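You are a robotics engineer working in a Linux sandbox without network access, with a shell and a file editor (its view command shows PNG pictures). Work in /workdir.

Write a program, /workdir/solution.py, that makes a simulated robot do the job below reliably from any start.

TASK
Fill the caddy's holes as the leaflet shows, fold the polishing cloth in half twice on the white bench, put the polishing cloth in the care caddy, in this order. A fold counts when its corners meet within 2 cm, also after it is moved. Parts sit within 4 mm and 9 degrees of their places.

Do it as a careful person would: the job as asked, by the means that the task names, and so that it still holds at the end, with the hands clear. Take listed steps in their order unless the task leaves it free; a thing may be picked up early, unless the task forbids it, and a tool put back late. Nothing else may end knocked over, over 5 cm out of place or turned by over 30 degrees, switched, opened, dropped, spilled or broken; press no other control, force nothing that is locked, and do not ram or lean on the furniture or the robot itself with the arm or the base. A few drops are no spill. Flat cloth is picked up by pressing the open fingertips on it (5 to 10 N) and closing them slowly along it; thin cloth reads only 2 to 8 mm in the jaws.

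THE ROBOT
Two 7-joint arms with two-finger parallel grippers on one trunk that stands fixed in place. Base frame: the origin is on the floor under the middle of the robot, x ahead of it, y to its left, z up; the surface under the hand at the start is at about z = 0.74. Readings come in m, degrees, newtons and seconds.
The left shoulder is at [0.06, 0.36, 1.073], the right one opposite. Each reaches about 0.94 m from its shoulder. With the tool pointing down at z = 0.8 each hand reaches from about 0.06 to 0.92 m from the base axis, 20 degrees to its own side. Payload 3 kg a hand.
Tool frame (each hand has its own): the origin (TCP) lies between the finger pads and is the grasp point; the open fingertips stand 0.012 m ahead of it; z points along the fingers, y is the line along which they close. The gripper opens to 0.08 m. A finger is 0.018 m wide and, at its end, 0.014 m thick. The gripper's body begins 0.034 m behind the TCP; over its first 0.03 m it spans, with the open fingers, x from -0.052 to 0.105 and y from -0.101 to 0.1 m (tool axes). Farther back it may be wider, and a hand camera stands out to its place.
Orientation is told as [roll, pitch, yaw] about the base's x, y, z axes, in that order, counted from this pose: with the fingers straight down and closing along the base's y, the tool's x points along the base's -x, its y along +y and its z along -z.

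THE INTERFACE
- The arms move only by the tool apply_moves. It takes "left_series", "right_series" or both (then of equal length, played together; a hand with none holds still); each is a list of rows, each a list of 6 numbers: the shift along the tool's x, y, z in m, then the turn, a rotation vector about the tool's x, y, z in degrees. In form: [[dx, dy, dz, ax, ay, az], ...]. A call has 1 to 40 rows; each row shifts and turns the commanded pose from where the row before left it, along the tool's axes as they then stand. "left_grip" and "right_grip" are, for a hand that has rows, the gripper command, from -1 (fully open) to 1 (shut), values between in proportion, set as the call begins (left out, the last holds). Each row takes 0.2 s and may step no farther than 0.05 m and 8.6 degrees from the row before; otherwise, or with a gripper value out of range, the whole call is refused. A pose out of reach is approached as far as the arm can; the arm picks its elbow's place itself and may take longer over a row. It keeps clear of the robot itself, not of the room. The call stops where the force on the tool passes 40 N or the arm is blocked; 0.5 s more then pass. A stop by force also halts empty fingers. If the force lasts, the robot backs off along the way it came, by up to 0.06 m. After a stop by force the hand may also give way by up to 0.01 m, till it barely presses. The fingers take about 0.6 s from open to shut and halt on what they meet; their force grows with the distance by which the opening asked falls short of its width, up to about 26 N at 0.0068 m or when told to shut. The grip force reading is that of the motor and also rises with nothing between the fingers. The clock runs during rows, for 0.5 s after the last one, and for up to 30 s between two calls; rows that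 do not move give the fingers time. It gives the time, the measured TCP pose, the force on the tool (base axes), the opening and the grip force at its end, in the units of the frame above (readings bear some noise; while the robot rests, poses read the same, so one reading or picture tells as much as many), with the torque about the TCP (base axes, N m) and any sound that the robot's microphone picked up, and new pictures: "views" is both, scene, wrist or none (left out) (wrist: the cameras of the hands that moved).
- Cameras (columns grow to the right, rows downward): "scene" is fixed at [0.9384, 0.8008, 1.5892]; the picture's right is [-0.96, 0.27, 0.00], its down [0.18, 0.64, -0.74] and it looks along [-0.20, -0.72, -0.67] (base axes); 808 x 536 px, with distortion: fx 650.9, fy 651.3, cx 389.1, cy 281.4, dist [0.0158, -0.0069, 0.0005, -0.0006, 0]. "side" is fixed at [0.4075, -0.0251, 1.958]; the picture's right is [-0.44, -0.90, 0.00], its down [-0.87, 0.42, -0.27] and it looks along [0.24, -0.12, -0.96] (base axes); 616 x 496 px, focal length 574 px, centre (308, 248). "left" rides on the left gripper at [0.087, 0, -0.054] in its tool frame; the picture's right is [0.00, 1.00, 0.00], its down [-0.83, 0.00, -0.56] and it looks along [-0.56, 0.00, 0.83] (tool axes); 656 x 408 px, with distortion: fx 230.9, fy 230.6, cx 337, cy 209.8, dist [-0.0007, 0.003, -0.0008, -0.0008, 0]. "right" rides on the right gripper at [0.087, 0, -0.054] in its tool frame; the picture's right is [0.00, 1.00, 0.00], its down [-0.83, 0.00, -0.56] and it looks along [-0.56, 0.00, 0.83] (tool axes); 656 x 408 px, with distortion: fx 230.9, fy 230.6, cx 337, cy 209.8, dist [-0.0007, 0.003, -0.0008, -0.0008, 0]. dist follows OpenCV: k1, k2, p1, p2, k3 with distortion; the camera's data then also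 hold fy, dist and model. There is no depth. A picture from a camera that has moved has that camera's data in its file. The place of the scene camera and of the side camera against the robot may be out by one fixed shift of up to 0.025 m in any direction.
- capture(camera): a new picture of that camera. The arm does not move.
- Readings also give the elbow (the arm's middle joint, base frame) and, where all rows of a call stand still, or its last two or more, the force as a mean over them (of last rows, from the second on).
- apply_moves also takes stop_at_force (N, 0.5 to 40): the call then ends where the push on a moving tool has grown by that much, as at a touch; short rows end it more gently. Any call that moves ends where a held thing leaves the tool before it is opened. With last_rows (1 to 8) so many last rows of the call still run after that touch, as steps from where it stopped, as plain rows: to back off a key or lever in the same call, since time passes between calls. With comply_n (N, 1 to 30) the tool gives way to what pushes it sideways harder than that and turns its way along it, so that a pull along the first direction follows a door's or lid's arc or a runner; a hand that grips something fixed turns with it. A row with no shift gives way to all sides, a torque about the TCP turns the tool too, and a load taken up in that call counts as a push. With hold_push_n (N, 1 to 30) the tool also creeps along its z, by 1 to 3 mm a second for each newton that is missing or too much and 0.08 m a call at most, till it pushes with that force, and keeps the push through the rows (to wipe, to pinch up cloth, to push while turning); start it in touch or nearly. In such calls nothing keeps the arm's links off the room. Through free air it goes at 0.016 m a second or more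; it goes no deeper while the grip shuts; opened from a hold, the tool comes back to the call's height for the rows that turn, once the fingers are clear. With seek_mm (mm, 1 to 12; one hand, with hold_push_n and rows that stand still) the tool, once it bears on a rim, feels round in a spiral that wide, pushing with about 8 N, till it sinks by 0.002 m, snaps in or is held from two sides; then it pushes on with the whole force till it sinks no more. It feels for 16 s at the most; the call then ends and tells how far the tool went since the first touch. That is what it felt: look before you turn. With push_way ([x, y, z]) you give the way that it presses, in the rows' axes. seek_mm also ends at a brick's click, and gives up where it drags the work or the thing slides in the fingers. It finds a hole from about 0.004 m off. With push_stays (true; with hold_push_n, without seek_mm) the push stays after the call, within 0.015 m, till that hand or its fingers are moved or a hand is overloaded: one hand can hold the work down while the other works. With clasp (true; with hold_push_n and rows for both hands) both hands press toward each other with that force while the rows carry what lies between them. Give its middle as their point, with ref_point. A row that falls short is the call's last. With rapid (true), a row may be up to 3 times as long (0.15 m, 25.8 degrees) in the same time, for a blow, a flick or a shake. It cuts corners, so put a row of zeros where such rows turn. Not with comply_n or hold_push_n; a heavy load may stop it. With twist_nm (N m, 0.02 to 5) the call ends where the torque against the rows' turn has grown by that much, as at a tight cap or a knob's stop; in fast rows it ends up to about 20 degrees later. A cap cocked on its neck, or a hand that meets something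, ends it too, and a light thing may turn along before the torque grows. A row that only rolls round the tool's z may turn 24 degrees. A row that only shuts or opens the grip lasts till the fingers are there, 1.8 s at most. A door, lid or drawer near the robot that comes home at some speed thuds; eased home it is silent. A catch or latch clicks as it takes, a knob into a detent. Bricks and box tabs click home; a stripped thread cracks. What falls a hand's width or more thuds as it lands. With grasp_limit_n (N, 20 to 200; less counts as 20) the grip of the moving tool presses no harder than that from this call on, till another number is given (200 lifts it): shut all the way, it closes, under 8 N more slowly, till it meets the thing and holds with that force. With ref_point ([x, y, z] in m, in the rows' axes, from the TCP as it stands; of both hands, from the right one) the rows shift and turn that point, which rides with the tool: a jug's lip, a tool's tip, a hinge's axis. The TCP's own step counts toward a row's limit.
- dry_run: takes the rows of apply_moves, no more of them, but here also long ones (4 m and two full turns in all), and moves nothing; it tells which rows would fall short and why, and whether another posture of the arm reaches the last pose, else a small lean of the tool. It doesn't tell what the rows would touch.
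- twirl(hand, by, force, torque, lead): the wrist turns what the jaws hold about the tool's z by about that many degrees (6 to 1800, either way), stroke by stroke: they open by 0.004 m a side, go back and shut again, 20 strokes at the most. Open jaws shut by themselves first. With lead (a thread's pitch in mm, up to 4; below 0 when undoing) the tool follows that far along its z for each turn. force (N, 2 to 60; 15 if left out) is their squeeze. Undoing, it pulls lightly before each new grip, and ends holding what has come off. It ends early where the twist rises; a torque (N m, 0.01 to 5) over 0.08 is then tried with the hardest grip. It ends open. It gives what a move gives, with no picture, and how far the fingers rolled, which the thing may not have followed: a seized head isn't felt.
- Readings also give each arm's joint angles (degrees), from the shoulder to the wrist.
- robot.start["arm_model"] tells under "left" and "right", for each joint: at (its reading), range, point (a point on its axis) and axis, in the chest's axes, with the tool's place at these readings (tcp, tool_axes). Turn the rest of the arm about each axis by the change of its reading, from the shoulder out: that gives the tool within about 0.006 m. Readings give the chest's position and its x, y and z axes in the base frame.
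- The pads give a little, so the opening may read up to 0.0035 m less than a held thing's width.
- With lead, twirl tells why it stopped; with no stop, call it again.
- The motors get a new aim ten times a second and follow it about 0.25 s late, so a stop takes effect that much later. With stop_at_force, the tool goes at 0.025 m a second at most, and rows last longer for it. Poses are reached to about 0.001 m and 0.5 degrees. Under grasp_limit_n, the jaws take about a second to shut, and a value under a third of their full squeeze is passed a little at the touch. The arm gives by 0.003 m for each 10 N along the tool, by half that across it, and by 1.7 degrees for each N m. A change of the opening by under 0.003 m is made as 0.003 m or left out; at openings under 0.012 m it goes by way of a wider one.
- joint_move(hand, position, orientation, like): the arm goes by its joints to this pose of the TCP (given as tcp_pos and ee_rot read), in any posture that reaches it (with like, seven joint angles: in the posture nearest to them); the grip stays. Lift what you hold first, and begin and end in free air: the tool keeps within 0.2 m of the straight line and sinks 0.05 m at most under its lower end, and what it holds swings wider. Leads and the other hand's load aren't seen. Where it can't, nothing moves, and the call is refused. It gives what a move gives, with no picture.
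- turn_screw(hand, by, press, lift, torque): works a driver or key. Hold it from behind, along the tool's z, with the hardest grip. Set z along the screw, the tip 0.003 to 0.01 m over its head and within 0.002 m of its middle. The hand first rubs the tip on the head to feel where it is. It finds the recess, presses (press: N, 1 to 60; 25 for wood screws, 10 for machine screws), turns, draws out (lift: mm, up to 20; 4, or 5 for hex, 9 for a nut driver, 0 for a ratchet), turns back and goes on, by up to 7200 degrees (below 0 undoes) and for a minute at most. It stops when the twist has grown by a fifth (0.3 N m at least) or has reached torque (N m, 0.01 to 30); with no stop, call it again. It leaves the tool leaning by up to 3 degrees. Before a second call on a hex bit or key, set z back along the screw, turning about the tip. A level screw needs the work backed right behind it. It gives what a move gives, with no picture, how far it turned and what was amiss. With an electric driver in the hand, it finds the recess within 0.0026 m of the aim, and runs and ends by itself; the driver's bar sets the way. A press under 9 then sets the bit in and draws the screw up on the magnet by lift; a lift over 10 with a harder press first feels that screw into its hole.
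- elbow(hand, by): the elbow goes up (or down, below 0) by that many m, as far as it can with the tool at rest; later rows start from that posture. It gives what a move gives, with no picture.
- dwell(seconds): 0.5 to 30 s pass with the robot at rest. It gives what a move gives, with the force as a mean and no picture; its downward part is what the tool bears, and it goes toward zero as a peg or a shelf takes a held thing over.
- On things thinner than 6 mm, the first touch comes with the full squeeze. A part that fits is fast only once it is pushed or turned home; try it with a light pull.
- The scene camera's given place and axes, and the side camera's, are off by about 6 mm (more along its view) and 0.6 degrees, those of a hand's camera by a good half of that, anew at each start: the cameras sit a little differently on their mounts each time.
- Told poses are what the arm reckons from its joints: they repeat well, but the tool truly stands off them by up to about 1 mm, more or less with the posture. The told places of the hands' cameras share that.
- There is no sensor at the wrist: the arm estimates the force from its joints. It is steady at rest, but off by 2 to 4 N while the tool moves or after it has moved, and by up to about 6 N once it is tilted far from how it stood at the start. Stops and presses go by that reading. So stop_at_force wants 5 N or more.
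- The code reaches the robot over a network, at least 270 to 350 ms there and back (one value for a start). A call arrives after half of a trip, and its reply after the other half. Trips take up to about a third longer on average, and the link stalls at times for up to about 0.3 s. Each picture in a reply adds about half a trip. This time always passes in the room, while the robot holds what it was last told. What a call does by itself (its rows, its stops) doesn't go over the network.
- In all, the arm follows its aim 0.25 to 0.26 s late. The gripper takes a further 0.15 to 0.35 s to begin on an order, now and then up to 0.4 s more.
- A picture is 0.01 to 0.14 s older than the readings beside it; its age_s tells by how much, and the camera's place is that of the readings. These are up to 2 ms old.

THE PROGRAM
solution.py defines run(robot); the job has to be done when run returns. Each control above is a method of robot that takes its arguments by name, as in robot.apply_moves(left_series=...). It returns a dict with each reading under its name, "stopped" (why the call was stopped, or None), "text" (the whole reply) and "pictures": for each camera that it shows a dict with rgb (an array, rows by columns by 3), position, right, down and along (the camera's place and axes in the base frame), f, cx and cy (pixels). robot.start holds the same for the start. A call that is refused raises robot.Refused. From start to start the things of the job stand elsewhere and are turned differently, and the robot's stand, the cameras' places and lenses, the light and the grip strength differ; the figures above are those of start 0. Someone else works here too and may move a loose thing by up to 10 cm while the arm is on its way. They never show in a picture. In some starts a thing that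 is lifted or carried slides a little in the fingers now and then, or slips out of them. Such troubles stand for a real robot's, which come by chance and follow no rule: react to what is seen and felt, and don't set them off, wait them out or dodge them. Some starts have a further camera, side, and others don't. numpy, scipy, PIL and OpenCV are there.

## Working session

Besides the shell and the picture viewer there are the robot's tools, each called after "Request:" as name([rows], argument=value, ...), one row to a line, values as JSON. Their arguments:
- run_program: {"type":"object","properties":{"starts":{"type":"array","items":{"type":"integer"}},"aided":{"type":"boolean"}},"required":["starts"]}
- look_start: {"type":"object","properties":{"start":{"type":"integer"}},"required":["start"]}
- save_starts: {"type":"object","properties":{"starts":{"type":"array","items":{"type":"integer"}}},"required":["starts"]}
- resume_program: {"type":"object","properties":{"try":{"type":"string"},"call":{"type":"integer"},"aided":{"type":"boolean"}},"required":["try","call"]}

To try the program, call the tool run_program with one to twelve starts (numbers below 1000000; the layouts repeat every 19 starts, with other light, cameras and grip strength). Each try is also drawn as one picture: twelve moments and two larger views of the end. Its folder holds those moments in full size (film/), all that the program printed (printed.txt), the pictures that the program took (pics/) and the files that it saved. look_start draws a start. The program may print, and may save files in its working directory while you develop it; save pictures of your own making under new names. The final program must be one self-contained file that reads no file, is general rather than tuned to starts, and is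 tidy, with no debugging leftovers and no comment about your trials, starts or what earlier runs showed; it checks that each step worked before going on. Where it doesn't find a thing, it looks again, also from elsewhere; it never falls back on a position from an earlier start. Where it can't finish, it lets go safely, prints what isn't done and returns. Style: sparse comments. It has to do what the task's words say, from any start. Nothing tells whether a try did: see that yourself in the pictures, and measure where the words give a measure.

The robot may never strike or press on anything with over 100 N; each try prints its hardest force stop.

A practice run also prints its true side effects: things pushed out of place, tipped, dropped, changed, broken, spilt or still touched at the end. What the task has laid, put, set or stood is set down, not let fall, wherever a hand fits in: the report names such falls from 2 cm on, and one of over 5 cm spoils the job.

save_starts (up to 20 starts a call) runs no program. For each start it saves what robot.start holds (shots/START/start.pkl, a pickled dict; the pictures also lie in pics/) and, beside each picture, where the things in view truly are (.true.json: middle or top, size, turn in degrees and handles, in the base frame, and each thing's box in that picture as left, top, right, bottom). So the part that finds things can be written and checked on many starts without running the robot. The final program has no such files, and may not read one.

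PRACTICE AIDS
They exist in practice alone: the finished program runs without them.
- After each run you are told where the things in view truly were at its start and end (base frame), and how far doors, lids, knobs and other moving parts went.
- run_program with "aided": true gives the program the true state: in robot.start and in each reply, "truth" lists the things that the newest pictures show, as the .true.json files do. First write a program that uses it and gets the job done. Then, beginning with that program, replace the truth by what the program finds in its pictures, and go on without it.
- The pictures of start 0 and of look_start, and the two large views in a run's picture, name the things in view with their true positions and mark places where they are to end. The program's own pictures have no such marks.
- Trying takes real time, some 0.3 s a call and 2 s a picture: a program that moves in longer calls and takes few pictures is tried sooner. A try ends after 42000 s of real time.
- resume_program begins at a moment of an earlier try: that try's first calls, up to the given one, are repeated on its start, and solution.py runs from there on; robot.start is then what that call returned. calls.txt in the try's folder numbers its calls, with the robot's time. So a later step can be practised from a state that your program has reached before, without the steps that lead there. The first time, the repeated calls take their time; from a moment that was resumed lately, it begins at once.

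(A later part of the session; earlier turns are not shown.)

```bash
cd /workdir; cat src/a_head.py src/c_arms.py src/d_bench.py
```

```text
"""Fill the care caddy, fold the polishing cloth twice and lay it in the caddy's tray."""
from collections import namedtuple

import cv2
import numpy as np
from scipy import ndimage
from scipy.optimize import least_squares
from scipy.spatial.transform import Rotation as Rot

X, Y, Z = np.eye(3)
DOWN = np.diag([-1.0, 1.0, -1.0])
HANDS = ("left", "right")
SHOULDER = {"left": np.array([0.06, 0.36, 1.073]), "right": np.array([0.06, -0.36, 1.073])}
BENCH, FLAT, TRAY, SOCKET, HOLDER_TOP, RIM = 0.740, 0.7415, 0.746, 0.748, 0.760, 0.7745
CADDY, HOLDER = (0.266, 0.26), (0.164, 0.036)
TIP, CAMERA = 0.012, np.array([0.087, 0, -0.054])
LEAFLET_SLOPE = 0.635

# Low and high corners of boxes in tool axes that cover a shut finger and the rest of the hand.
FINGER = np.array([[(-10, 0, -12), (-11, 0, -40)], [(10, 16, 12), (11, 28, -12)]]) / 1000
BODY = np.array([[(-24, -102, -55), (-33, -104, -110), (-53, -23, -110), (0, -20, -110), (-70, -70, -280)],
                 [(24, 102, -34), (33, 104, -50), (0, 23, -38), (107, 20, -35), (70, 70, -110)]]) / 1000

# Lengths in mm. hole: place along the row and radius; hold: grip height and width;
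# bands: from, to, radius and colour.
Kind = namedtuple("Kind", "hole hold bands")
KINDS = {
    "polish bottle": Kind((99, 22.1), (110, 24), [(0, 50.3, 21, "blue"), (50.3, 80.8, 21, "label"),
                                                  (80.8, 88, 20.8, "blue"), (100.3, 117, 11.8, "white")]),
    "oil bottle": Kind((44, 18.1), (95, 24), [(0, 34.8, 17, "brown"), (42.3, 65.5, 17, "label"),
                                              (65.5, 74, 16.8, "brown"), (85.8, 102, 11.9, "black")]),
    "marker": Kind((2, 10.2), (80, 19), [(0, 60, 9, "grey"), (60, 96, 9.2, "black")]),
    "brush": Kind((-34, 8.2), (77, 15), [(0, 71, 6.9, "green"), (87.6, 102.3, 7.3, "cream")]),
    "red crayon": Kind((-70, 11.2), (51, 20), [(0, 58, 10, "red"), (58, 72, 8.4, "black")]),
    "yellow crayon": Kind((-108, 11.2), (51, 20), [(0, 58, 10, "yellow"), (58, 72, 8.4, "tan")]),
}


class Trouble(Exception):
    pass


def unit(v):
    return v / np.maximum(np.linalg.norm(v, axis=-1, keepdims=True), 1e-9)


def norm(v):
    return np.linalg.norm(v, axis=-1)


def at(p, z):
    return np.array([p[0], p[1], z])


def heading(deg):
    a = np.radians(deg)
    return np.stack([np.cos(a), np.sin(a), 0 * a], -1)


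def bearing(v):
    return np.degrees(np.arctan2(v[1], v[0]))


def wrap(deg):
    return (deg + 180) % 360 - 180


def about(axis, deg):
    return Rot.from_rotvec(unit(axis) * np.radians(deg)).as_matrix()


def ori(yaw, lean=0.0):
    """Tool axes; a positive lean tips the fingers away from the camera's side."""
    return Rot.from_euler("yz", [-lean, yaw], degrees=True).as_matrix() @ DOWN


def angle_between(a, b):
    return np.degrees(Rot.from_matrix(a.T @ b).magnitude())


def height(name):
    return KINDS[name].bands[-1][1] / 1000


def radius(name):
    return KINDS[name].bands[0][2] / 1000


class Arms:
    """Absolute poses on top of the robot's relative rows."""

    def __init__(self, robot):
        self.robot, self.reading = robot, robot.start

    def pose(self, hand):
        turn = Rot.from_euler("xyz", self.reading[hand + "_ee_rot"], degrees=True)
        return np.array(self.reading[hand + "_tcp_pos"]), turn.as_matrix() @ DOWN

    def width(self, hand):
        return self.reading[hand + "_grip_width"]

    def rows(self, ways, step, turn):
        now = {h: self.pose(h) for h in ways}
        rows = {h: [] for h in ways}
        for goals in zip(*ways.values()):
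            legs = {h: (p - now[h][0], Rot.from_matrix(now[h][1].T @ R).as_rotvec()) for h, (p, R) in zip(ways, goals)}
            n = max(1, *(int(np.ceil(max(norm(s) / step, np.degrees(norm(w)) / turn))) for s, w in legs.values()))
            for h, (shift, w) in legs.items():
                for i in range(n):
                    axes = now[h][1] @ Rot.from_rotvec(w * i / n).as_matrix()
                    rows[h].append([*(shift @ axes / n).tolist(), *(np.degrees(w) / n).tolist()])
            now = dict(zip(ways, goals))
        return rows

    def play(self, rows, grip=None, **options):
        if grip is not None:
            for h in rows:
                options[h + "_grip"] = float(np.clip(1 - (grip[h] if isinstance(grip, dict) else grip) / 0.04, -1, 1))
        for i in range(0, len(next(iter(rows.values()))), 40):
            self.reading = self.robot.apply_moves(**{h + "_series": r[i:i + 40] for h, r in rows.items()}, **options)
            DBG.call(self.reading, rows)  #D
            if self.reading["stopped"]:
                return False
        return True

    def follow(self, ways, step=0.04, turn=8.0, **options):
        """Move through the poses; tell whether the last one was reached."""
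        done = self.play(self.rows(ways, step, turn), **options)
        if done and not all(self.near(h, way[-1]) for h, way in ways.items()): L('!! short', DBG.tag, [(mm(self.pose(h)[0] - w[-1][0]), round(angle_between(self.pose(h)[1], w[-1][1]))) for h, w in ways.items()])  #D
        return done and all(self.near(h, way[-1]) for h, way in ways.items())

    def near(self, hand, goal, within=0.005):
        p, R = self.pose(hand)
        return norm(p - goal[0]) < within and angle_between(R, goal[1]) < 4

    def go(self, hand, p, R, **options):
        return self.follow({hand: [(p, R)]}, **options)

    def shift(self, hands, by, **options):
        return self.follow({h: [(self.pose(h)[0] + by, self.pose(h)[1])] for h in hands}, **options)

    def rest(self, hands, count, **options):
        return self.play({h: [[0.0] * 6] * count for h in hands}, **options)

    def reaches(self, hand, way):
        rows = self.rows({hand: way}, 0.3, 45.0)[hand]
        try:
            return "every row is in reach" in self.robot.dry_run(**{hand + "_series": rows})["text"]
        except self.robot.Refused:
            return False


def hand_gap(p, R, opening, balls):
    """Distance from the hand to the balls (x, y, z, radius), and from its body to the bench."""
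    low, high = np.hstack([np.add(FINGER, [0, opening / 2, 0]), BODY])
    q = (balls[:, :3] - p) @ R
    q[:, 1] = abs(q[:, 1])
    gap = norm(np.maximum(np.maximum(low - q[:, None], q[:, None] - high), 0)).min(1) - balls[:, 3]
    return min(gap.min(initial=1), p[2] + np.minimum(*BODY * R[2]).sum(1).min() - BENCH)


def ease(hand, p, R):
    """How far (m, roughly) a pose is from the arm's full stretch, full fold and straight wrist."""
    z = R[:, 2]
    out = p - 0.21 * z - SHOULDER[hand]
    wrist = out - 0.088 * unit(out - (out @ z) * z)
    span = norm(wrist)
    if span > 0.719:
        return 0.719 - span
    bend = np.arccos(np.clip((span ** 2 + 0.393 ** 2 - 0.327 ** 2) / (2 * span * 0.393), -1, 1)) - 0.21
    forearm = about(np.cross(Z, wrist), np.degrees(bend)) @ unit(wrist)
    return min(0.719 - span, span - 0.2, 0.1 * np.arccos(np.clip(forearm @ z, -1, 1)))


def yaw_range(hand, p):
    middle = bearing(p - SHOULDER[hand]) + (45 if hand == "right" else -45)
    return middle - 150, middle + 150


def sweep(hand, a, b, turn=45.0, step=1.0):
    """Poses from a to b that roll the wrist the way its range allows."""
    ends = []
    for p, R in (a, b):
        lean = Rot.from_rotvec(unit(np.cross(R[:, 2], Z)) * np.arccos(np.clip(-R[2, 2], -1, 1)))
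        middle = np.mean(yaw_range(hand, p))
        yaw = middle + wrap(bearing(-lean.inv().apply(R[:, 0])) - middle)
        ends.append(np.r_[p, lean.as_rotvec(degrees=True) @ about(Z, yaw), yaw])
    change = ends[1] - ends[0]
    count = int(max(norm(change[3:]) / turn, norm(change[:3]) / step)) + 2
    return [(x[:3], about(Z, x[6]) @ about(x[3:6], norm(x[3:6])) @ DOWN) for x in np.linspace(*ends, count)]


PARK = {"left": (np.array([0.5, 0.48, 1.06]), ori(-60)), "right": (np.array([0.5, -0.48, 1.06]), ori(60))}
READY = {"left": ([0.5, 0.3, 1.0], -90, [-87, 63, 106, 138, -61, 80, -38]),
         "right": ([0.5, -0.12, 1.0], 90, [-59, 52, 98, 129, -55, 73, -23])}
SURVEY = [((0.62, -0.02, 1.04), -65), ((0.66, 0, 1.04), 0), ((0.66, -0.3, 1.04), 0), ((0.66, -0.26, 1.04), 90),
          ((0.7, -0.2, 1.05), 170)]
BENCH_BOX = (0.3, 1.0, -0.55, 0.4)


class Bench(Arms):
    """What is known of the things on the bench, and moving and looking among them."""

    def __init__(self, robot):
        super().__init__(robot)
        self.fix = {h: np.zeros(6) for h in HANDS}
        self.parts, self.seated = {}, []
        self.caddy = self.holder = self.leaflet = self.edge = self.cloth = None

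    def view(self, hand):
        return View(self.reading["pictures"][hand], self.fix[hand], self.pose(hand), self.width(hand))

    def balls(self, skip=None):
        poses = {**self.parts, **{n: (hole_place(self.caddy, n, SOCKET), Z) for n in self.seated}}
        balls = [part_balls(n, *pose) for n, pose in poses.items() if n != skip]
        if self.caddy is not None:
            middle, row, side = at(self.caddy, RIM - 0.002), heading(self.caddy[2]), heading(self.caddy[2] + 90)
            balls += [slab_balls(middle + row * 0.102, row * 0.03, side * 0.128), slab_balls(middle - row * 0.131, row * 0.002, side * 0.128)]
            balls += [slab_balls(middle + side * s, row * 0.131, side * 0.002) for s in (-0.127, 0.127)]
        if self.holder is not None:
            balls.append(slab_balls(at(self.holder, HOLDER_TOP - 0.002), heading(self.holder[2]) * 0.081, heading(self.holder[2] + 90) * 0.017))
        return np.vstack(balls + [[[0, 0, 0, 0]] if self.leaflet is None else self.leaflet])

    def travel(self, hand, p, R, load=None, **options):
        """Cross at the lowest clear height; load is a held part with its foot and axis in tool axes."""
        here, turned = self.pose(hand)
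        balls = self.balls(load and load[0])
        own = load and part_balls(*load)[::2]

        def clear(q, B):
            near = balls[norm(balls[:, :3] - q) < 0.3]
            if load and len(near):
                held = q + own[:, :3] @ B.T
                if (norm(held[:, None] - near[:, :3]) - own[:, 3:] - near[:, 3]).min() < 0.025:
                    return False
            return hand_gap(q, B, 0.05, near) > 0.018

        for z in np.arange(min(here[2], p[2]), 1.1, 0.01):
            ends = (at(here, max(z, here[2])), turned), (at(p, max(z, p[2])), R)
            if all(clear(*pose) for pose in sweep(hand, *ends, 10, 0.02)[1:-1]):
                break
        else:
            ends = (at(here, 1.1), turned), (at(p, 1.1), R)
        return self.follow({hand: sweep(hand, *ends) + [(p, R)] * 3}, **options)

    def park(self, hand):
        if not self.near(hand, PARK[hand], 0.03):
            self.shift([hand], Z * max(0.0, 0.96 - self.pose(hand)[0][2]))
            self.travel(hand, *PARK[hand], grip=0.08)

    def elbow_out(self, hand):
        """Take a posture in which the wrist stays bent while the hand works low and near the trunk."""
        p, yaw, joints = READY[hand]
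        DBG.tag = 'ready'  #D
        self.travel(hand, np.array(p), ori(yaw), grip=0.08)
        try:
            self.reading = self.robot.joint_move(hand=hand, position=p, orientation=[0, 0, yaw], like=joints)
            DBG.call(self.reading, [hand])  #D
        except self.robot.Refused:
            L('# note refused', traceback.format_exc()[-200:])  #D
            pass

    def look(self, stands, load=None, lean=-5):
        hand = "right"
        self.park("left")
        views = []
        for p, yaw in stands:
            p, R = np.array(p), ori(yaw, lean)
            while ease(hand, p, R) < 0.02 and p[0] > 0.4:
                p = p - unit(at(p - SHOULDER[hand], 0)) * 0.01
            while hand_gap(p, R, 0.08, self.balls()) < 0.03:
                p = p + [-0.01, 0, 0.005]
            if not self.travel(hand, p, R, load, grip=None if load else 0.08, views="wrist"):
                self.rest([hand], 2, views="wrist")
            views.append(self.view(hand))
        return views

    def look_at(self, spot, load=None, z=0.98):
        yaws = (-50, 40, 130)
        return self.look([(at(spot - heading(yaw) * 0.05, z), yaw) for yaw in yaws], load)

    def survey(self):
        views = [self.view("right")]
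        for shift in (0, -0.08, 0.08):
            views += self.look([(np.add(p, [0, shift, 0]), yaw) for p, yaw in SURVEY])
            self.leaflet = find_leaflet(views) if self.leaflet is None else self.leaflet
            if self.find_caddy(views, calibrate=True) or self.find_caddy(views, rough_caddy(views, KINDS), True):
                self.locate(views, BENCH_BOX, [n for n in KINDS if n not in self.parts])
                self.edge = find_edge(views, 0.0)
                if len(self.parts) == len(KINDS) and self.leaflet is not None and self.edge:
                    break
        else:
            raise Trouble("the caddy, its parts, the leaflet and the bench's edge were not all found")
        self.cloth = rough_cloth(views)
        marker, brush = self.parts["marker"][0], self.parts["brush"][0]
        self.holder = np.r_[(0.75 * marker + 0.25 * brush)[:2], bearing(brush - marker)]

    def find_caddy(self, views, guess=None, calibrate=False):
        """Update the caddy's pose from its empty holes; tell whether they are where expected."""
        caddy = self.caddy if guess is None else guess
        if caddy is None:
            return False
        empty = [n for n in KINDS if n not in self.seated]
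        for within in (0.008, 0.003):
            seen = [(v, n, spot_hole(v, hole_place(caddy, n), KINDS[n].hole[1] / 1000, within)) for v in views for n in empty]
            seen = [s for s in seen if s[2] is not None]
            if len({s[1] for s in seen}) < (1 if len(views) == 1 else (len(empty) + 1) // 2):
                return False
            caddy = fit_caddy(seen, caddy, self.fix["right"] if calibrate else None)
        self.caddy = caddy
        return True

    def renew(self, views):
        """Follow the filled caddy and the holder, if they have been moved."""
        caddy = rough_caddy(views, [], self.caddy[2])
        DBG.place('caddy', caddy)  #D
        if caddy is not None and (norm(caddy[:2] - self.caddy[:2]) > 0.01 or abs(caddy[2] - self.caddy[2]) > 5):
            self.caddy = caddy
        holder = find_holder(views, self.caddy, self.holder)
        DBG.place('holder', holder)  #D
        self.holder = self.holder if holder is None else holder

    def locate(self, views, box, names):
        """Find the parts, standing or lying; return those that were found."""
        found = []
        for name in names:
            taken = [part_balls(n, *self.parts[n]) for n in self.parts if n in found or n not in names]
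            taken += [part_balls(n, hole_place(self.caddy, n, SOCKET), Z) for n in self.seated]
            taken = np.vstack(taken + [[[0, 0, 0, 0]] if self.leaflet is None else self.leaflet])
            best = seek_part(views, name, box, False, taken)
            if best[2] < 0.53:
                best = max(best, seek_part(views, name, box, True, taken), key=lambda b: b[2])
            DBG.part('locate', name, *best)  #D
            if best[2] > 0.45:
                self.parts[name] = best[:2]
                found.append(name)
        return found

    def search(self, name, spot):
        """Look for a part around the spot, and failing that over the whole bench."""
        DBG.tag = 'search ' + name  #D
        self.parts.pop(name, None)
        for wide in (False, True, False, True):
            views = self.look(SURVEY) if wide else self.look_at(spot)
            self.find_caddy(views)
            hole = hole_place(self.caddy, name, SOCKET)
            if refine_part(views, name, hole, Z, 0.002)[2] > 0.33:
                self.parts[name] = hole, Z
                return
            box = BENCH_BOX if wide else (spot[0] - 0.2, spot[0] + 0.2, spot[1] - 0.2, spot[1] + 0.2)
            if not self.locate(views, box, [name]):
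                continue
            self.locate(views, box, [n for n in self.parts if n != name and norm((self.parts[n][0] - spot)[:2]) < 0.15])
            foot, axis = self.parts[name]
            middle = foot + axis * height(name) / 2
            if axis[2] > 0.99 and not wide:
                return
            spot, views = middle, self.look_at(middle, z=0.94)
            if self.locate(views, (spot[0] - 0.08, spot[0] + 0.08, spot[1] - 0.08, spot[1] + 0.08), [name]):
                return
            del self.parts[name]
        raise Trouble(f"the {name} was not found")
```

```bash
cd /workdir; cat src/f_cloth.py
```

```text
# Fingertip paths as advance and height in m, then the share of the scooping roll.
LAY = [(0, 0.135), (0.02, 0.118), (0.045, 0.098), (0.07, 0.075), (0.095, 0.05), (0.118, 0.026), (0.135, 0.012), (0.145, 0.008)]
PEEL = [(0.001, 0.023, 0.9), (0.005, 0.058, 0.7), (0.016, 0.095, 0.4), (0.038, 0.124, 0.15), (0.07, 0.133, 0)]
ARC = [(-0.111, 0.116), (-0.08, 0.1), (-0.058, 0.081), (-0.038, 0.06), (-0.022, 0.039), (-0.01, 0.019), (-0.003, 0.006), (0, 0)]
HANG = [(0.005, 0.025, 0.9), (0.02, 0.06, 0.7), (0.05, 0.1, 0.4), (0.07, 0.135, 0.15), (0.08, 0.17, 0), (0.08, 0.29, 0)]
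DRAPE = [(-0.148, 0.128), (-0.118, 0.118), (-0.088, 0.102), (-0.063, 0.082), (-0.04, 0.056), (-0.023, 0.03), (-0.011, 0.01), (0, 0)]
SIDE, LAYER = 0.302, 0.0009
ROLL, LEAN = 28, 5
OVERHANG, GAP = 0.021, 0.007
INSET, SPAN, SHORT, LAND, ASIDE = 0.016, 0.114, 0.004, 0.012, 0.03
LL, LR, STRETCH, BIAS = 0, 0, 0.0, 0.0015  #D


def by_tips(p, R):
    return p - TIP * R[:, 2], R


def astride(middle, yaw, half=0.131, u=0):
    """Both hands back to back on a line, the left one toward that bearing."""
    half += STRETCH * u  #D
    return {"left": by_tips(middle + heading(yaw) * half, ori(yaw - 180, LL * u)), "right": by_tips(middle - heading(yaw) * half, ori(yaw, LR * u))}


def sideways(hand, roll=0.0, lean=0.0):
    """Jaws closing along x with the camera outward; a roll tips the fingers away from the robot."""
    return about(Y, -ROLL * roll) @ ori(90 if hand == "right" else -90, lean)


def measures(c, length, width, within):
    """Whether the corners span a rectangle of that size."""
    sides = np.sort(norm(c - np.roll(c, 1, 0)))
    return abs(sides - [width, width, length, length]).max() < within


class Folder(Filler):
    """Folds the cloth and lays it in the caddy's tray."""

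    def together(self, stands, **options):
        self.follow({h: [s[h] for s in stands] for h in stands[0]}, **options)
        return not self.reading["stopped"] and all(self.near(h, goal, 0.012) for h, goal in stands[-1].items())

    def has_cloth(self, hands, layers):
        return all(self.width(h) > (layers - 0.6) * LAYER for h in hands)

    def release(self, hands, opening=0.04):
        DBG.tag = 'loose'  #D
        self.rest(hands, 3, grip=opening)
        self.shift(hands, Z * 0.14, step=0.02)

    def see_cloth(self, yaw=90, z=1.0, level=FLAT):
        """The cloth's border from above."""
        for _ in range(5):
            if self.cloth is None:
                self.cloth = rough_cloth(self.look(SURVEY + [((0.55, 0.15, 1.05), 60)]))
                continue
            view = self.look([(at(self.cloth + heading(yaw) * 0.02, z), yaw)], lean=-20)[0]
            border, area = outline(view, self.cloth, level)
            before, self.cloth = self.cloth, border.mean(0) if area > 0.008 else None
            if self.cloth is not None and norm(self.cloth - before) < 0.04:
                return border
        raise Trouble("the cloth was not found")

    def drag(self, p, yaw, to, turn=0.0):
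        """Press the right hand's open fingertips on the cloth and slide it."""
        DBG.tag = 'drag'  #D
        self.travel("right", at(p, 0.8), ori(yaw), grip=0.08)
        self.go("right", at(p, FLAT + TIP + 0.008), ori(yaw), step=0.02)
        self.rest(["right"], 5, hold_push_n=5)
        z = self.pose("right")[0][2]
        way = [(at(q, z), ori(yaw + turn)) for q in (p + 0.3 * (to - p), to)]
        self.follow({"right": way}, step=0.008, turn=4, hold_push_n=5)
        self.shift(["right"], Z * 0.08, step=0.02)
        self.cloth = at(to, FLAT) + about(Z, turn) @ at(self.cloth - p, 0)

    def lift_middle(self):
        """Pinch both ends of the flat cloth's middle line and lift it; return that line's middle and bearing."""
        for _ in range(6):
            DBG.tag = 'flat'  #D
            border = self.see_cloth(180, 1.04)
            c = corners(border, 0)
            DBG.cloth('flat', c)  #D
            if not measures(c, SIDE, SIDE, 0.04):
                raise Trouble("the cloth does not lie flat")
            yaw = bearing(c[0] + c[3] - c[1] - c[2])
            middle = c.mean(0) + heading(yaw - 90) * BIAS
            lack = 0.012 - ease("right", *astride(middle, yaw)["right"])
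            if lack > 0:
                spot = c[1] + unit(middle - c[1]) * 0.075
                self.drag(spot, yaw + 45, spot + unit(c[1] - middle) * (lack + 0.015))
                continue
            self.elbow_out("right")
            DBG.tag = 'pinch'  #D
            for hand in ("right", "left"):
                self.travel(hand, *astride(at(middle, 0.9), yaw, 0.14)[hand], grip=0.04)
            self.together([astride(middle + Z * 0.05, yaw)] * 3, views="wrist")
            if unmoved(self.view("right"), border) and self.together([astride(middle + Z * 0.001, yaw)], step=0.02):
                for count, opening in ((3, None), (1, 0.028), (1, 0.016), (4, 0.0)):
                    self.rest(HANDS, count, grip=opening, hold_push_n=7)
                L('# held', mm([self.width(h) for h in HANDS]))  #D
                way = [astride(middle + Z * z, yaw) for z in (0.015, 0.04, 0.075, 0.11, 0.145, 0.16)]
                if max(map(self.width, HANDS)) < 3.3 * LAYER and self.has_cloth(HANDS, 2):
                    DBG.tag = 'hoist'  #D
                    if self.together(way) and self.has_cloth(HANDS, 2):
                        return middle, yaw
                    self.together([astride(middle + Z * 0.008, yaw)], step=0.02)
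            L('# pinch again')  #D
            self.release(HANDS, 0.05)
        raise Trouble("the cloth could not be pinched")

    def lane(self):
        """y of the strip's fold: clear of the other things and within the left arm's reach."""
        balls = self.balls()
        balls = balls[(balls[:, 0] < self.edge + 0.38) & (balls[:, 2] > BENCH)]
        y = (balls[:, 1] + balls[:, 3] + np.where(balls[:, 2] > HOLDER_TOP, 0.12, 0.043)).max(initial=-0.02)
        while ease("left", *astride(np.array([self.edge + 0.135, y, FLAT]), 0)["left"]) < 0.02 and y < 0.2:
            y += 0.005
        return y

    def first_fold(self):
        """Lift the middle line and lay the doubled cloth down with one end over the bench's edge."""
        DBG.tag = 'filled'  #D
        self.renew(self.look_at((at(self.caddy, 0) + at(self.holder, 0)) / 2, z=1.04))
        middle, yaw = self.lift_middle()
        hem = np.array([self.edge - OVERHANG + 0.154, self.lane() + 0.155, FLAT])
        way = [astride(middle + (hem + Y * 0.02 - middle) * u + Z * 0.16, yaw * (1 - u), u=u) for u in np.linspace(0, 1, 14)[1:]]
        turned = self.together(way + way[-1:] * 3, views="wrist")
        DBG.cloth('hoist')  #D
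        DBG.tag = 'lay'  #D
        if not (turned and self.together([astride(hem - Y * u + Z * z, 0, u=1) for u, z in LAY])):
            raise Trouble("the doubled cloth could not be laid down")
        self.release(HANDS, 0.05)
        (left, _), (right, _) = self.pose("left"), self.pose("right")
        DBG.tag = 'apart'  #D
        self.together([{"left": (left + a, ori(turn - 180)), "right": (right + b, ori(turn))} for a, b, turn in (
            ([0, 0.08, 0.02], [0, -0.04, 0.06], 10), ([-0.02, 0.2, 0.05], [0.04, -0.06, 0.08], 50), ([-0.06, 0.28, 0.08], [0.1, -0.06, 0.1], 90))])
        self.cloth = hem - Y * 0.08

    def overhang(self, border, y):
        return self.edge - border[abs(border[:, 1] - y) < 0.008, 0].min(initial=1)

    def scoop(self, spots, lean, layers):
        """Slip a finger under the cloth where it overhangs the bench's edge, at a y for each hand, and close on it."""
        def stand(out, z, opening=0.08):
            turns = {h: sideways(h, 1, lean) for h in spots}
            return {h: by_tips(np.array([self.edge - GAP - out, spots[h], FLAT + z]) + R[:, 1] * np.sign(R[0, 1]) * opening / 2, R)
                    for h, R in turns.items()}

        for hand in spots:
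            self.elbow_out(hand)
        DBG.tag = 'to scoop'  #D
        ready = self.together([stand(0.0, 0.17), stand(0.03, 0.04), stand(0.03, -0.005), stand(0.022, -0.025)], step=0.025, turn=5, views="wrist")
        DBG.tag = 'scoop'  #D
        if ready and self.together([stand(0.001, -0.024), stand(0, 0.003)], step=0.005):
            for opening in (0.062, 0.044, 0.026):
                self.together([stand(0, 0.003, opening)], step=0.004, grip=opening)
            self.rest(spots, 1, grip=0.013)
            self.rest(spots, 3, grip=0.0, views="wrist")
            L('# scooped', mm([self.width(h) for h in spots]))  #D
            if self.has_cloth(spots, layers):
                return True
            self.rest(spots, 3, grip=0.02)
            self.together([stand(0.03, 0.015, 0.02)], step=0.006)
        self.release(spots)
        return False

    def second_fold(self):
        """Take the strip's near corners and lay them on the far ones."""
        for _ in range(8):
            DBG.tag = 'strip'  #D
            border = self.see_cloth()
            c = corners(border, 0)
            DBG.cloth('strip', c)  #D
            if not measures(c, SIDE, SIDE / 2, 0.03):
                raise Trouble("the first fold did not come out even")
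            skew, y = bearing(c[2] + c[3] - c[0] - c[1]), c[0, 1] - INSET
            over = [self.overhang(border, y), self.overhang(border, y - SPAN)]
            L('# over', mm(over), 'skew %.1f' % skew, 'edge err', mm(self.edge - DBG.edge()))  #D
            if abs(skew) > 4 or abs(np.subtract(over, OVERHANG)).max() > 0.006:
                turn = -skew if abs(skew) > 4 else np.degrees(np.arctan2(over[1] - over[0], SPAN))
                length = (over[0] + over[1]) / 2 + self.cloth[0] - self.edge if abs(skew) <= 4 else SIDE / 2
                goal = [self.edge - OVERHANG + length, np.clip(self.cloth[1], self.lane() + 0.07, self.lane() + 0.09), FLAT]
                self.drag(self.cloth, 90 + skew, np.array(goal), turn)
            elif self.scoop({"right": y - SPAN, "left": y}, LEAN, 2):
                break
        else:
            raise Trouble("the strip's corners could not be gripped")

        def stand(p, roll=0.0):
            return {h: by_tips(p - Y * SPAN * (h == "right"), sideways(h, roll, LEAN)) for h in HANDS}

        start, pull = np.array([self.edge - GAP, y, FLAT]), 0.0
        DBG.cloth('scooped', origin=start)  #D
        while ease("right", *stand(start + X * (0.265 - pull))["right"]) < 0.015 and pull < 0.08:
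            pull += 0.005
        DBG.tag = 'lift'  #D
        way = [stand(start + X * (u - pull * z / 0.133) + Z * z, roll) for u, z, roll in PEEL]
        lifted = self.together(way + way[-1:] * 2, step=0.02, views="wrist")
        border, area = outline(self.view("right"), start + X * 0.2)
        if not (lifted and area and self.has_cloth(HANDS, 2)):
            raise Trouble("the strip's corners could not be lifted")
        far = corner(border, 45)
        DBG.cloth('lifted %.3f' % pull, origin=far)  #D
        end = far - X * (over[0] - GAP + SHORT) - Y * (INSET + 0.001) + Z * LAND
        DBG.tag = 'arc'  #D
        self.together([stand(end + X * u + Z * z) for u, z in ARC], step=0.02, views="wrist")
        DBG.cloth('landed', origin=far)  #D
        self.release(HANDS)
        self.cloth = far - [0.075, 0.075, 0]

    def take_square(self):
        """Turn the square's loose edges to the robot, slide them over the bench's edge and grip them."""
        DBG.tag = 'square'  #D
        c = corners(self.see_cloth(z=0.95), 0)
        DBG.cloth('square', c)  #D
        if not measures(c, SIDE / 2, SIDE / 2, 0.03):
            raise Trouble("the second fold did not come out even")
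        yaw = bearing(c[3] - c[0])
        spot = (c[0] + c[3]) / 2 + heading(yaw - 90) * 0.045
        self.drag(spot, yaw + 90, np.array([self.edge + 0.045 - OVERHANG, self.lane() + 0.085, FLAT]), 90 - yaw)
        for _ in range(8):
            DBG.tag = 'edge'  #D
            border = self.see_cloth(z=0.95)
            c = corners(border, 0)
            middle, skew = (c[0] + c[1]) / 2, bearing(c[0] - c[1]) - 90
            over = self.overhang(border, middle[1] + ASIDE)
            DBG.cloth('edge %.1f skew %.1f' % (over * 1000, skew), origin=np.array([self.edge, middle[1] + ASIDE, FLAT]))  #D
            if abs(over - OVERHANG) > 0.004 or abs(skew) > 10:
                spot = middle + heading(skew) * max(0.045, 0.03 + over)
                self.drag(spot, 180 + skew, spot + X * (over - OVERHANG), -skew * (abs(skew) > 10))
            elif self.scoop({"right": middle[1] + ASIDE}, 0, 4):
                return np.array([self.edge - GAP, middle[1] + ASIDE, FLAT + 0.003]), over - GAP
        raise Trouble("the folded cloth could not be gripped")

    def lay_in_tray(self):
        tips, flap = self.take_square()
        DBG.cloth('scooped4', origin=tips)  #D
        DBG.tag = 'hang'  #D
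        self.follow({"right": [by_tips(tips + X * u + Z * z, sideways("right", roll)) for u, z, roll in HANG]}, step=0.025, views="wrist")
        DBG.cloth('hung')  #D
        for _ in range(3):
            caddy = self.caddy
            middle = at(caddy, TRAY + LAND) - heading(caddy[2]) * 0.03
            lo, hi = yaw_range("right", middle)
            yaw = caddy[2] if (caddy[2] - lo) % 360 < hi - lo else caddy[2] + 180
            R = ori(yaw)
            end = middle + R[:, 1] * (0.08 - flap) + heading(yaw) * ASIDE
            way = [by_tips(end + R[:, 1] * u + Z * z, R) for u, z in DRAPE]
            DBG.tag = 'carry'  #D
            over = at(way[0][0], 1.05), R
            self.follow({"right": sweep("right", self.pose("right"), over)[1:] + [over] * 3}, step=0.03, views="wrist")
            self.renew([self.view("right")])
            if self.caddy is caddy:
                break
        DBG.tag = 'tray'  #D
        self.follow({"right": [(at(way[0][0], 0.93), R)] * 3 + way}, step=0.02, views="wrist")
        DBG.cloth('down')  #D
        self.release(["right"])
        self.cloth = middle
        DBG.tag = 'end'  #D
        border = self.see_cloth(yaw, 0.97, TRAY + 0.005)
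        DBG.cloth('END %s %s' % (mm((border.mean(0) - middle) @ R[:, :2]), round(wrap(yaw - caddy[2]))))  #D
```

```bash
cd /workdir; cat src/e_fill.py
```

```text
# lean: of the hand when the part stands upright; foot: the part's foot in tool axes.
Grip = namedtuple("Grip", "lean foot width")
Stance = namedtuple("Stance", "score p R foot axis")
SLACK = 0.015
PROBES = [(0, 0), (2.5, 0), (-2.5, 0), (5, 0), (-5, 0), (0, 2.5), (0, -2.5), (3, 2.6), (-3, -2.6), (3, -2.6), (-3, 2.6)]


def upright(axis):
    return axis[2] > 0.99


def grips(name, axis):
    hold, width = np.divide(KINDS[name].hold, 1000)
    if upright(axis):
        return [Grip(lean, -Z * hold @ ori(0, lean), width) for lean in (0, -12, 12, -24, 24, -36, 32, -48, 42, 52)]
    found = []
    for hold, width in [(hold, width)] + [(share * height(name), 2 * radius(name)) for share in (0.6, 0.42, 0.2)]:
        for lean in (-48, 48, -56, 58, -62, -70, -78, 75, -88, 88):
            tilt = np.radians(90 - abs(lean))
            short = max(0.0, TIP * np.cos(tilt) + 0.01 * np.sin(tilt) + 0.001 - radius(name))
            found.append(Grip(lean, (X * short * np.sign(lean) - Z * hold) @ ori(0, lean), width))
    return found


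def stances(hand, foot, axis, grip, balls):
    """Hand poses that have the part at this pose, the roomiest first."""
    if upright(axis):
        turns = [ori(yaw, grip.lean) for yaw in np.arange(*yaw_range(hand, foot), 10)]
    else:
        turns = [about(np.cross(Z, axis), np.degrees(np.arccos(axis[2]))) @ ori(bearing(axis) + 180 * (grip.lean < 0), grip.lean)]
    near, found = balls[norm(balls[:, :3] - foot) < 0.35], []
    for R in turns:
        p = foot - R @ grip.foot
        slack = min(ease(hand, p, R), ease(hand, p + Z * 0.1, R))
        gap = hand_gap(p, R, grip.width + SLACK, near) if slack > 0.002 else -1
        if gap > 0.001:
            found.append(Stance(min(gap, 0.018) + 2 * min(gap, 0.008) + 0.3 * min(slack, 0.05), p, R, foot, axis))
    return sorted(found, key=lambda s: -s.score)


class Filler(Bench):
    """Puts the parts into the caddy's holes."""

    def free_spots(self, balls):
        spots = grid(np.arange(self.edge + 0.1, 0.72, 0.03), np.arange(-0.15, 0.26, 0.03), [BENCH]).reshape(-1, 3)
        room = norm(spots[:, None, :2] - balls[:, :2]).min(1)
        room[norm(spots[:, :2] - self.caddy[:2]) < 0.2] = 0
        return spots[np.argsort(0.1 * norm(spots - [0.6, 0, BENCH]) - np.minimum(room, 0.14))[:2]]

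    def destinations(self, hand, name, grip, home):
        """Stances at the part's hole if it is to go home, or else at a free spot where it can be gripped anew."""
        balls = self.balls(name)
        found = stances(hand, hole_place(self.caddy, name, SOCKET), Z, grip, balls) if home else []
        if found:
            return found
        spots = self.free_spots(balls)
        goals = [(s, Z, 0.1) for s in spots if -grip.foot @ (Z @ ori(0, grip.lean)) > 0.4 * height(name)]
        if abs(grip.lean) > 45:
            goals += [(spots[0] + Z * radius(name) - heading(a) * 0.05, heading(a), 0.2) for a in (-60, -90, -120)]
        found = [s._replace(score=s.score - cost) for foot, axis, cost in goals for s in stances(hand, foot, axis, grip, balls)]
        return sorted(found, key=lambda s: -s.score)

    def route(self, hand, stops):
        way, last = [], self.pose(hand)
        for stop in stops:
            way += sweep(hand, (at(last[0], max(last[0][2], 0.95)), last[1]), (at(stop.p, 0.95), stop.R), 90) + [(stop.p, stop.R)]
            last = stop.p, stop.R
        return way

    def plan(self, name, home):
        """The hand, grip and stance that take the part from where it is, or None."""
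        balls = self.balls(name)
        for hand in ("right", "left"):
            options = []
            for grip in grips(name, self.parts[name][1]):
                sources = stances(hand, *self.parts[name], grip, balls)
                for goal in self.destinations(hand, name, grip, home)[:12] if sources else []:
                    for source in sources:
                        turning = len(sweep(hand, source[1:3], goal[1:3], 30)) + len(sweep(hand, self.pose(hand), source[1:3], 30)) / 2
                        options.append((source.score + goal.score - 1e-4 * abs(grip.lean) - 6e-4 * turning, grip, source, goal))
            options.sort(key=lambda o: -o[0])
            while options:
                _, grip, source, goal = options[0]
                if self.reaches(hand, self.route(hand, [source, goal])):
                    L('# plan', name, hand, grip.lean, mm(norm(grip.foot)), round(source.score, 3), round(goal.score, 3), goal.foot)  #D
                    return hand, grip, source
                L('# no reach', hand, grip.lean)  #D
                bad = 2 if not self.reaches(hand, self.route(hand, [source])) else 3
                options = [o for o in options if o[1].lean != grip.lean or angle_between(o[bad].R, options[0][bad].R) > 25]
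        return None

    def pick(self, name, hand, grip, stance, sure):
        """Grip the part; tell whether it was there and is held. sure: it has just been searched for."""
        p, R = stance.p, stance.R
        DBG.tag = 'hover ' + name  #D
        self.park("left" if hand == "right" else "right")
        if not self.travel(hand, at(p, max(0.895, p[2] + 0.06)), R, grip=grip.width + SLACK, views="wrist"):
            return False
        foot, _, quality = refine_part([self.view(hand)], name, stance.foot, stance.axis)
        DBG.part('hover', name, foot, _, quality)  #D
        off = norm(foot - stance.foot)
        if quality < (0.15 if sure else 0.3) or (off > (0.003 if hand == "right" else 0.008) and not sure):
            return False
        if hand == "right" and upright(stance.axis) and off < 0.003:
            p = p + (foot - stance.foot) / 2
        DBG.tag = 'down ' + name  #D
        if self.go(hand, p, R, step=0.02, stop_at_force=12) or self.go(hand, p, R, step=0.005, stop_at_force=8):
            self.rest([hand], 1, grip=0.0)
            if abs(self.width(hand) - grip.width + 0.001) < 0.005:
                return True
            self.rest([hand], 1, grip=grip.width + SLACK)
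        self.shift([hand], Z * 0.08, step=0.02)
        return False

    def holds(self, hand):
        return self.width(hand) > 0.008 and "left the tool" not in (self.reading["stopped"] or "")

    def hover(self, hand, goal, load):
        """Hold the part over its destination so that the camera sees both."""
        lean = np.degrees(np.arcsin(-goal.R[2, 0]))
        eye = goal.p + Z * 0.11 + goal.R @ CAMERA
        ahead, slant = unit(np.cross(goal.R[:, 1], Z)), np.radians(10 + max(lean, 0.65 * lean))
        back = np.clip((eye - goal.foot) @ ahead + (eye[2] - RIM) * np.tan(slant), -0.1, 0.06)
        return any(self.holds(hand) and self.travel(hand, goal.p + Z * 0.11 - ahead * b, goal.R, load, views="wrist") for b in (back, 0))

    def carry(self, hand, name, grip, home, play):
        """Bring the part over its destination; return the stance there, or None, and the grip as it now is.

        play: the swing in the fingers, in degrees, that is put down to the picture.
        """
        DBG.tag = 'carry ' + name  #D
        self.shift([hand], Z * 0.035, step=0.012)
        for attempt in range(6):
            if not self.holds(hand):
                break
            load = (name, grip.foot, Z @ ori(0, grip.lean))
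            goals = sorted(self.destinations(hand, name, grip, home)[:12], key=lambda s: 6e-4 * len(sweep(hand, self.pose(hand), s[1:3], 30)) - s.score)
            goal = next((s for s in goals if self.reaches(hand, self.route(hand, [s]))), None)
            if goal is None:
                break
            if not self.hover(hand, goal, load) or not self.holds(hand):
                continue
            view = self.view(hand)
            p, R = view.tool
            foot, axis = held_pose(view, name, p + R @ load[1], R @ load[2])
            DBG.part('held %s' % (DBG.held,), name, foot, axis, 0)  #D
            swing = np.degrees(np.arcsin(np.cross(R @ load[2], axis) @ R[:, 1]))
            if abs(swing) > play * (1 + attempt / 2):
                grip = grip._replace(lean=grip.lean + swing, foot=(foot - p) @ R)
                continue
            slid = p + R @ load[1] - foot
            if slid @ axis > 0.007:
                goal = goal._replace(p=goal.p + slid)
            if goal.foot[2] != SOCKET or hand == "left":
                return goal, grip
            before = self.caddy
            if not self.find_caddy([view]):
                self.shift([hand], Z * 0.06)
                views = self.look_at(hole_place(self.caddy, name), load, 1.03)
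                self.find_caddy(views) or self.find_caddy(views, rough_caddy(views, [n for n in KINDS if n not in self.seated], before[2]))
                if attempt < 1 or norm(self.caddy[:2] - before[:2]) > 0.008:
                    continue
                self.travel(hand, goal.p + Z * 0.11, goal.R, load)
            hole = hole_place(self.caddy, name, SOCKET)
            DBG.hole(name, hole)  #D
            return goal._replace(p=goal.p + hole - goal.foot, foot=hole), grip
        return None, grip

    def sink(self, hand, p, R, lowest):
        """Lower the held part toward p till it bears on something; return the height left over p."""
        for _ in range(3):
            self.go(hand, at(p, lowest), R, step=0.003, stop_at_force=6)
            left = self.pose(hand)[0][2] - p[2]
            if not 0.004 < left < RIM - SOCKET - 0.005 or not self.holds(hand):
                break
        return left

    def set_down(self, hand, goal, grip):
        """Lower the part into its hole, feeling round the rim for it, or onto the bench."""
        DBG.tag = 'in'  #D
        rim = RIM - SOCKET if goal.foot[2] == SOCKET else 0.01
        ahead, start = unit(np.cross(goal.R[:, 1], Z)), rim + 0.005
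        lowest = min(goal.p[2], (goal.foot - goal.R @ grip.foot)[2]) - 0.004
        self.follow({hand: [(goal.p + Z * z, goal.R) for z in (0.11, rim + 0.025)]}, step=0.025)
        for a, b in PROBES:
            if not self.holds(hand):
                return False
            aim = goal.p + (ahead * a + goal.R[:, 1] * b) / 1000
            if self.pose(hand)[0][2] < aim[2] + start:
                self.go(hand, at(self.pose(hand)[0], aim[2] + start), goal.R)
            self.go(hand, aim + Z * start, goal.R, step=0.005, stop_at_force=8)
            left = self.sink(hand, aim, goal.R, lowest)
            L('# probe', a, b, mm(left))  #D
            if left < start - 0.014 or goal.foot[2] != SOCKET:
                return self.holds(hand)
            start = max(start, left + 0.006)
        return False

    def move(self, name, hand, grip, stance, home, sure):
        """Take the part to its hole or a free spot, and find out where it has ended."""
        spot = stance.foot
        if self.pick(name, hand, grip, stance, sure):
            del self.parts[name]
            for turn in range(4):
                goal, grip = self.carry(hand, name, grip, home and turn < 2, 10 if upright(stance.axis) and not turn else 3)
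                if not self.holds(hand) or (goal and self.set_down(hand, goal, grip)):
                    break
            else:
                raise Trouble(f"the {name} could not be set down")
            spot, placed = self.pose(hand)[0], self.holds(hand)
            DBG.tag = 'up ' + name  #D
            self.rest([hand], 1, grip=grip.width + SLACK)
            self.go(hand, at(spot, max(0.91, spot[2] + 0.03)), self.pose(hand)[1], step=0.025, views="wrist")
            if placed:
                self.parts[name], spot = (goal.foot, goal.axis), goal.foot
                if spot[2] == SOCKET and refine_part([self.view(hand)], name, spot, Z, 0.002)[2] > 0.22:
                    return
        self.search(name, spot)

    def stow(self, name):
        """Seat the part; where others stand in the hand's way, set them aside first."""
        for attempt in range(12):
            foot, axis = self.parts[name]
            if upright(axis) and norm((foot - hole_place(self.caddy, name))[:2]) < 0.004:
                del self.parts[name]
                self.seated.append(name)
                return
            middle = foot + axis * height(name) / 2
            gaps = {n: norm((self.parts[n][0] - middle)[:2]) for n in self.parts if n != name}
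            for other in [name] + sorted((n for n in gaps if gaps[n] < 0.16), key=gaps.get):
                plan = self.plan(other, other == name)
                if plan:
                    self.move(other, *plan, other == name, other == name and attempt > 0)
                    break
            else:
                raise Trouble(f"no way was found to grip the {name}")
        raise Trouble(f"the {name} could not be stowed")
```

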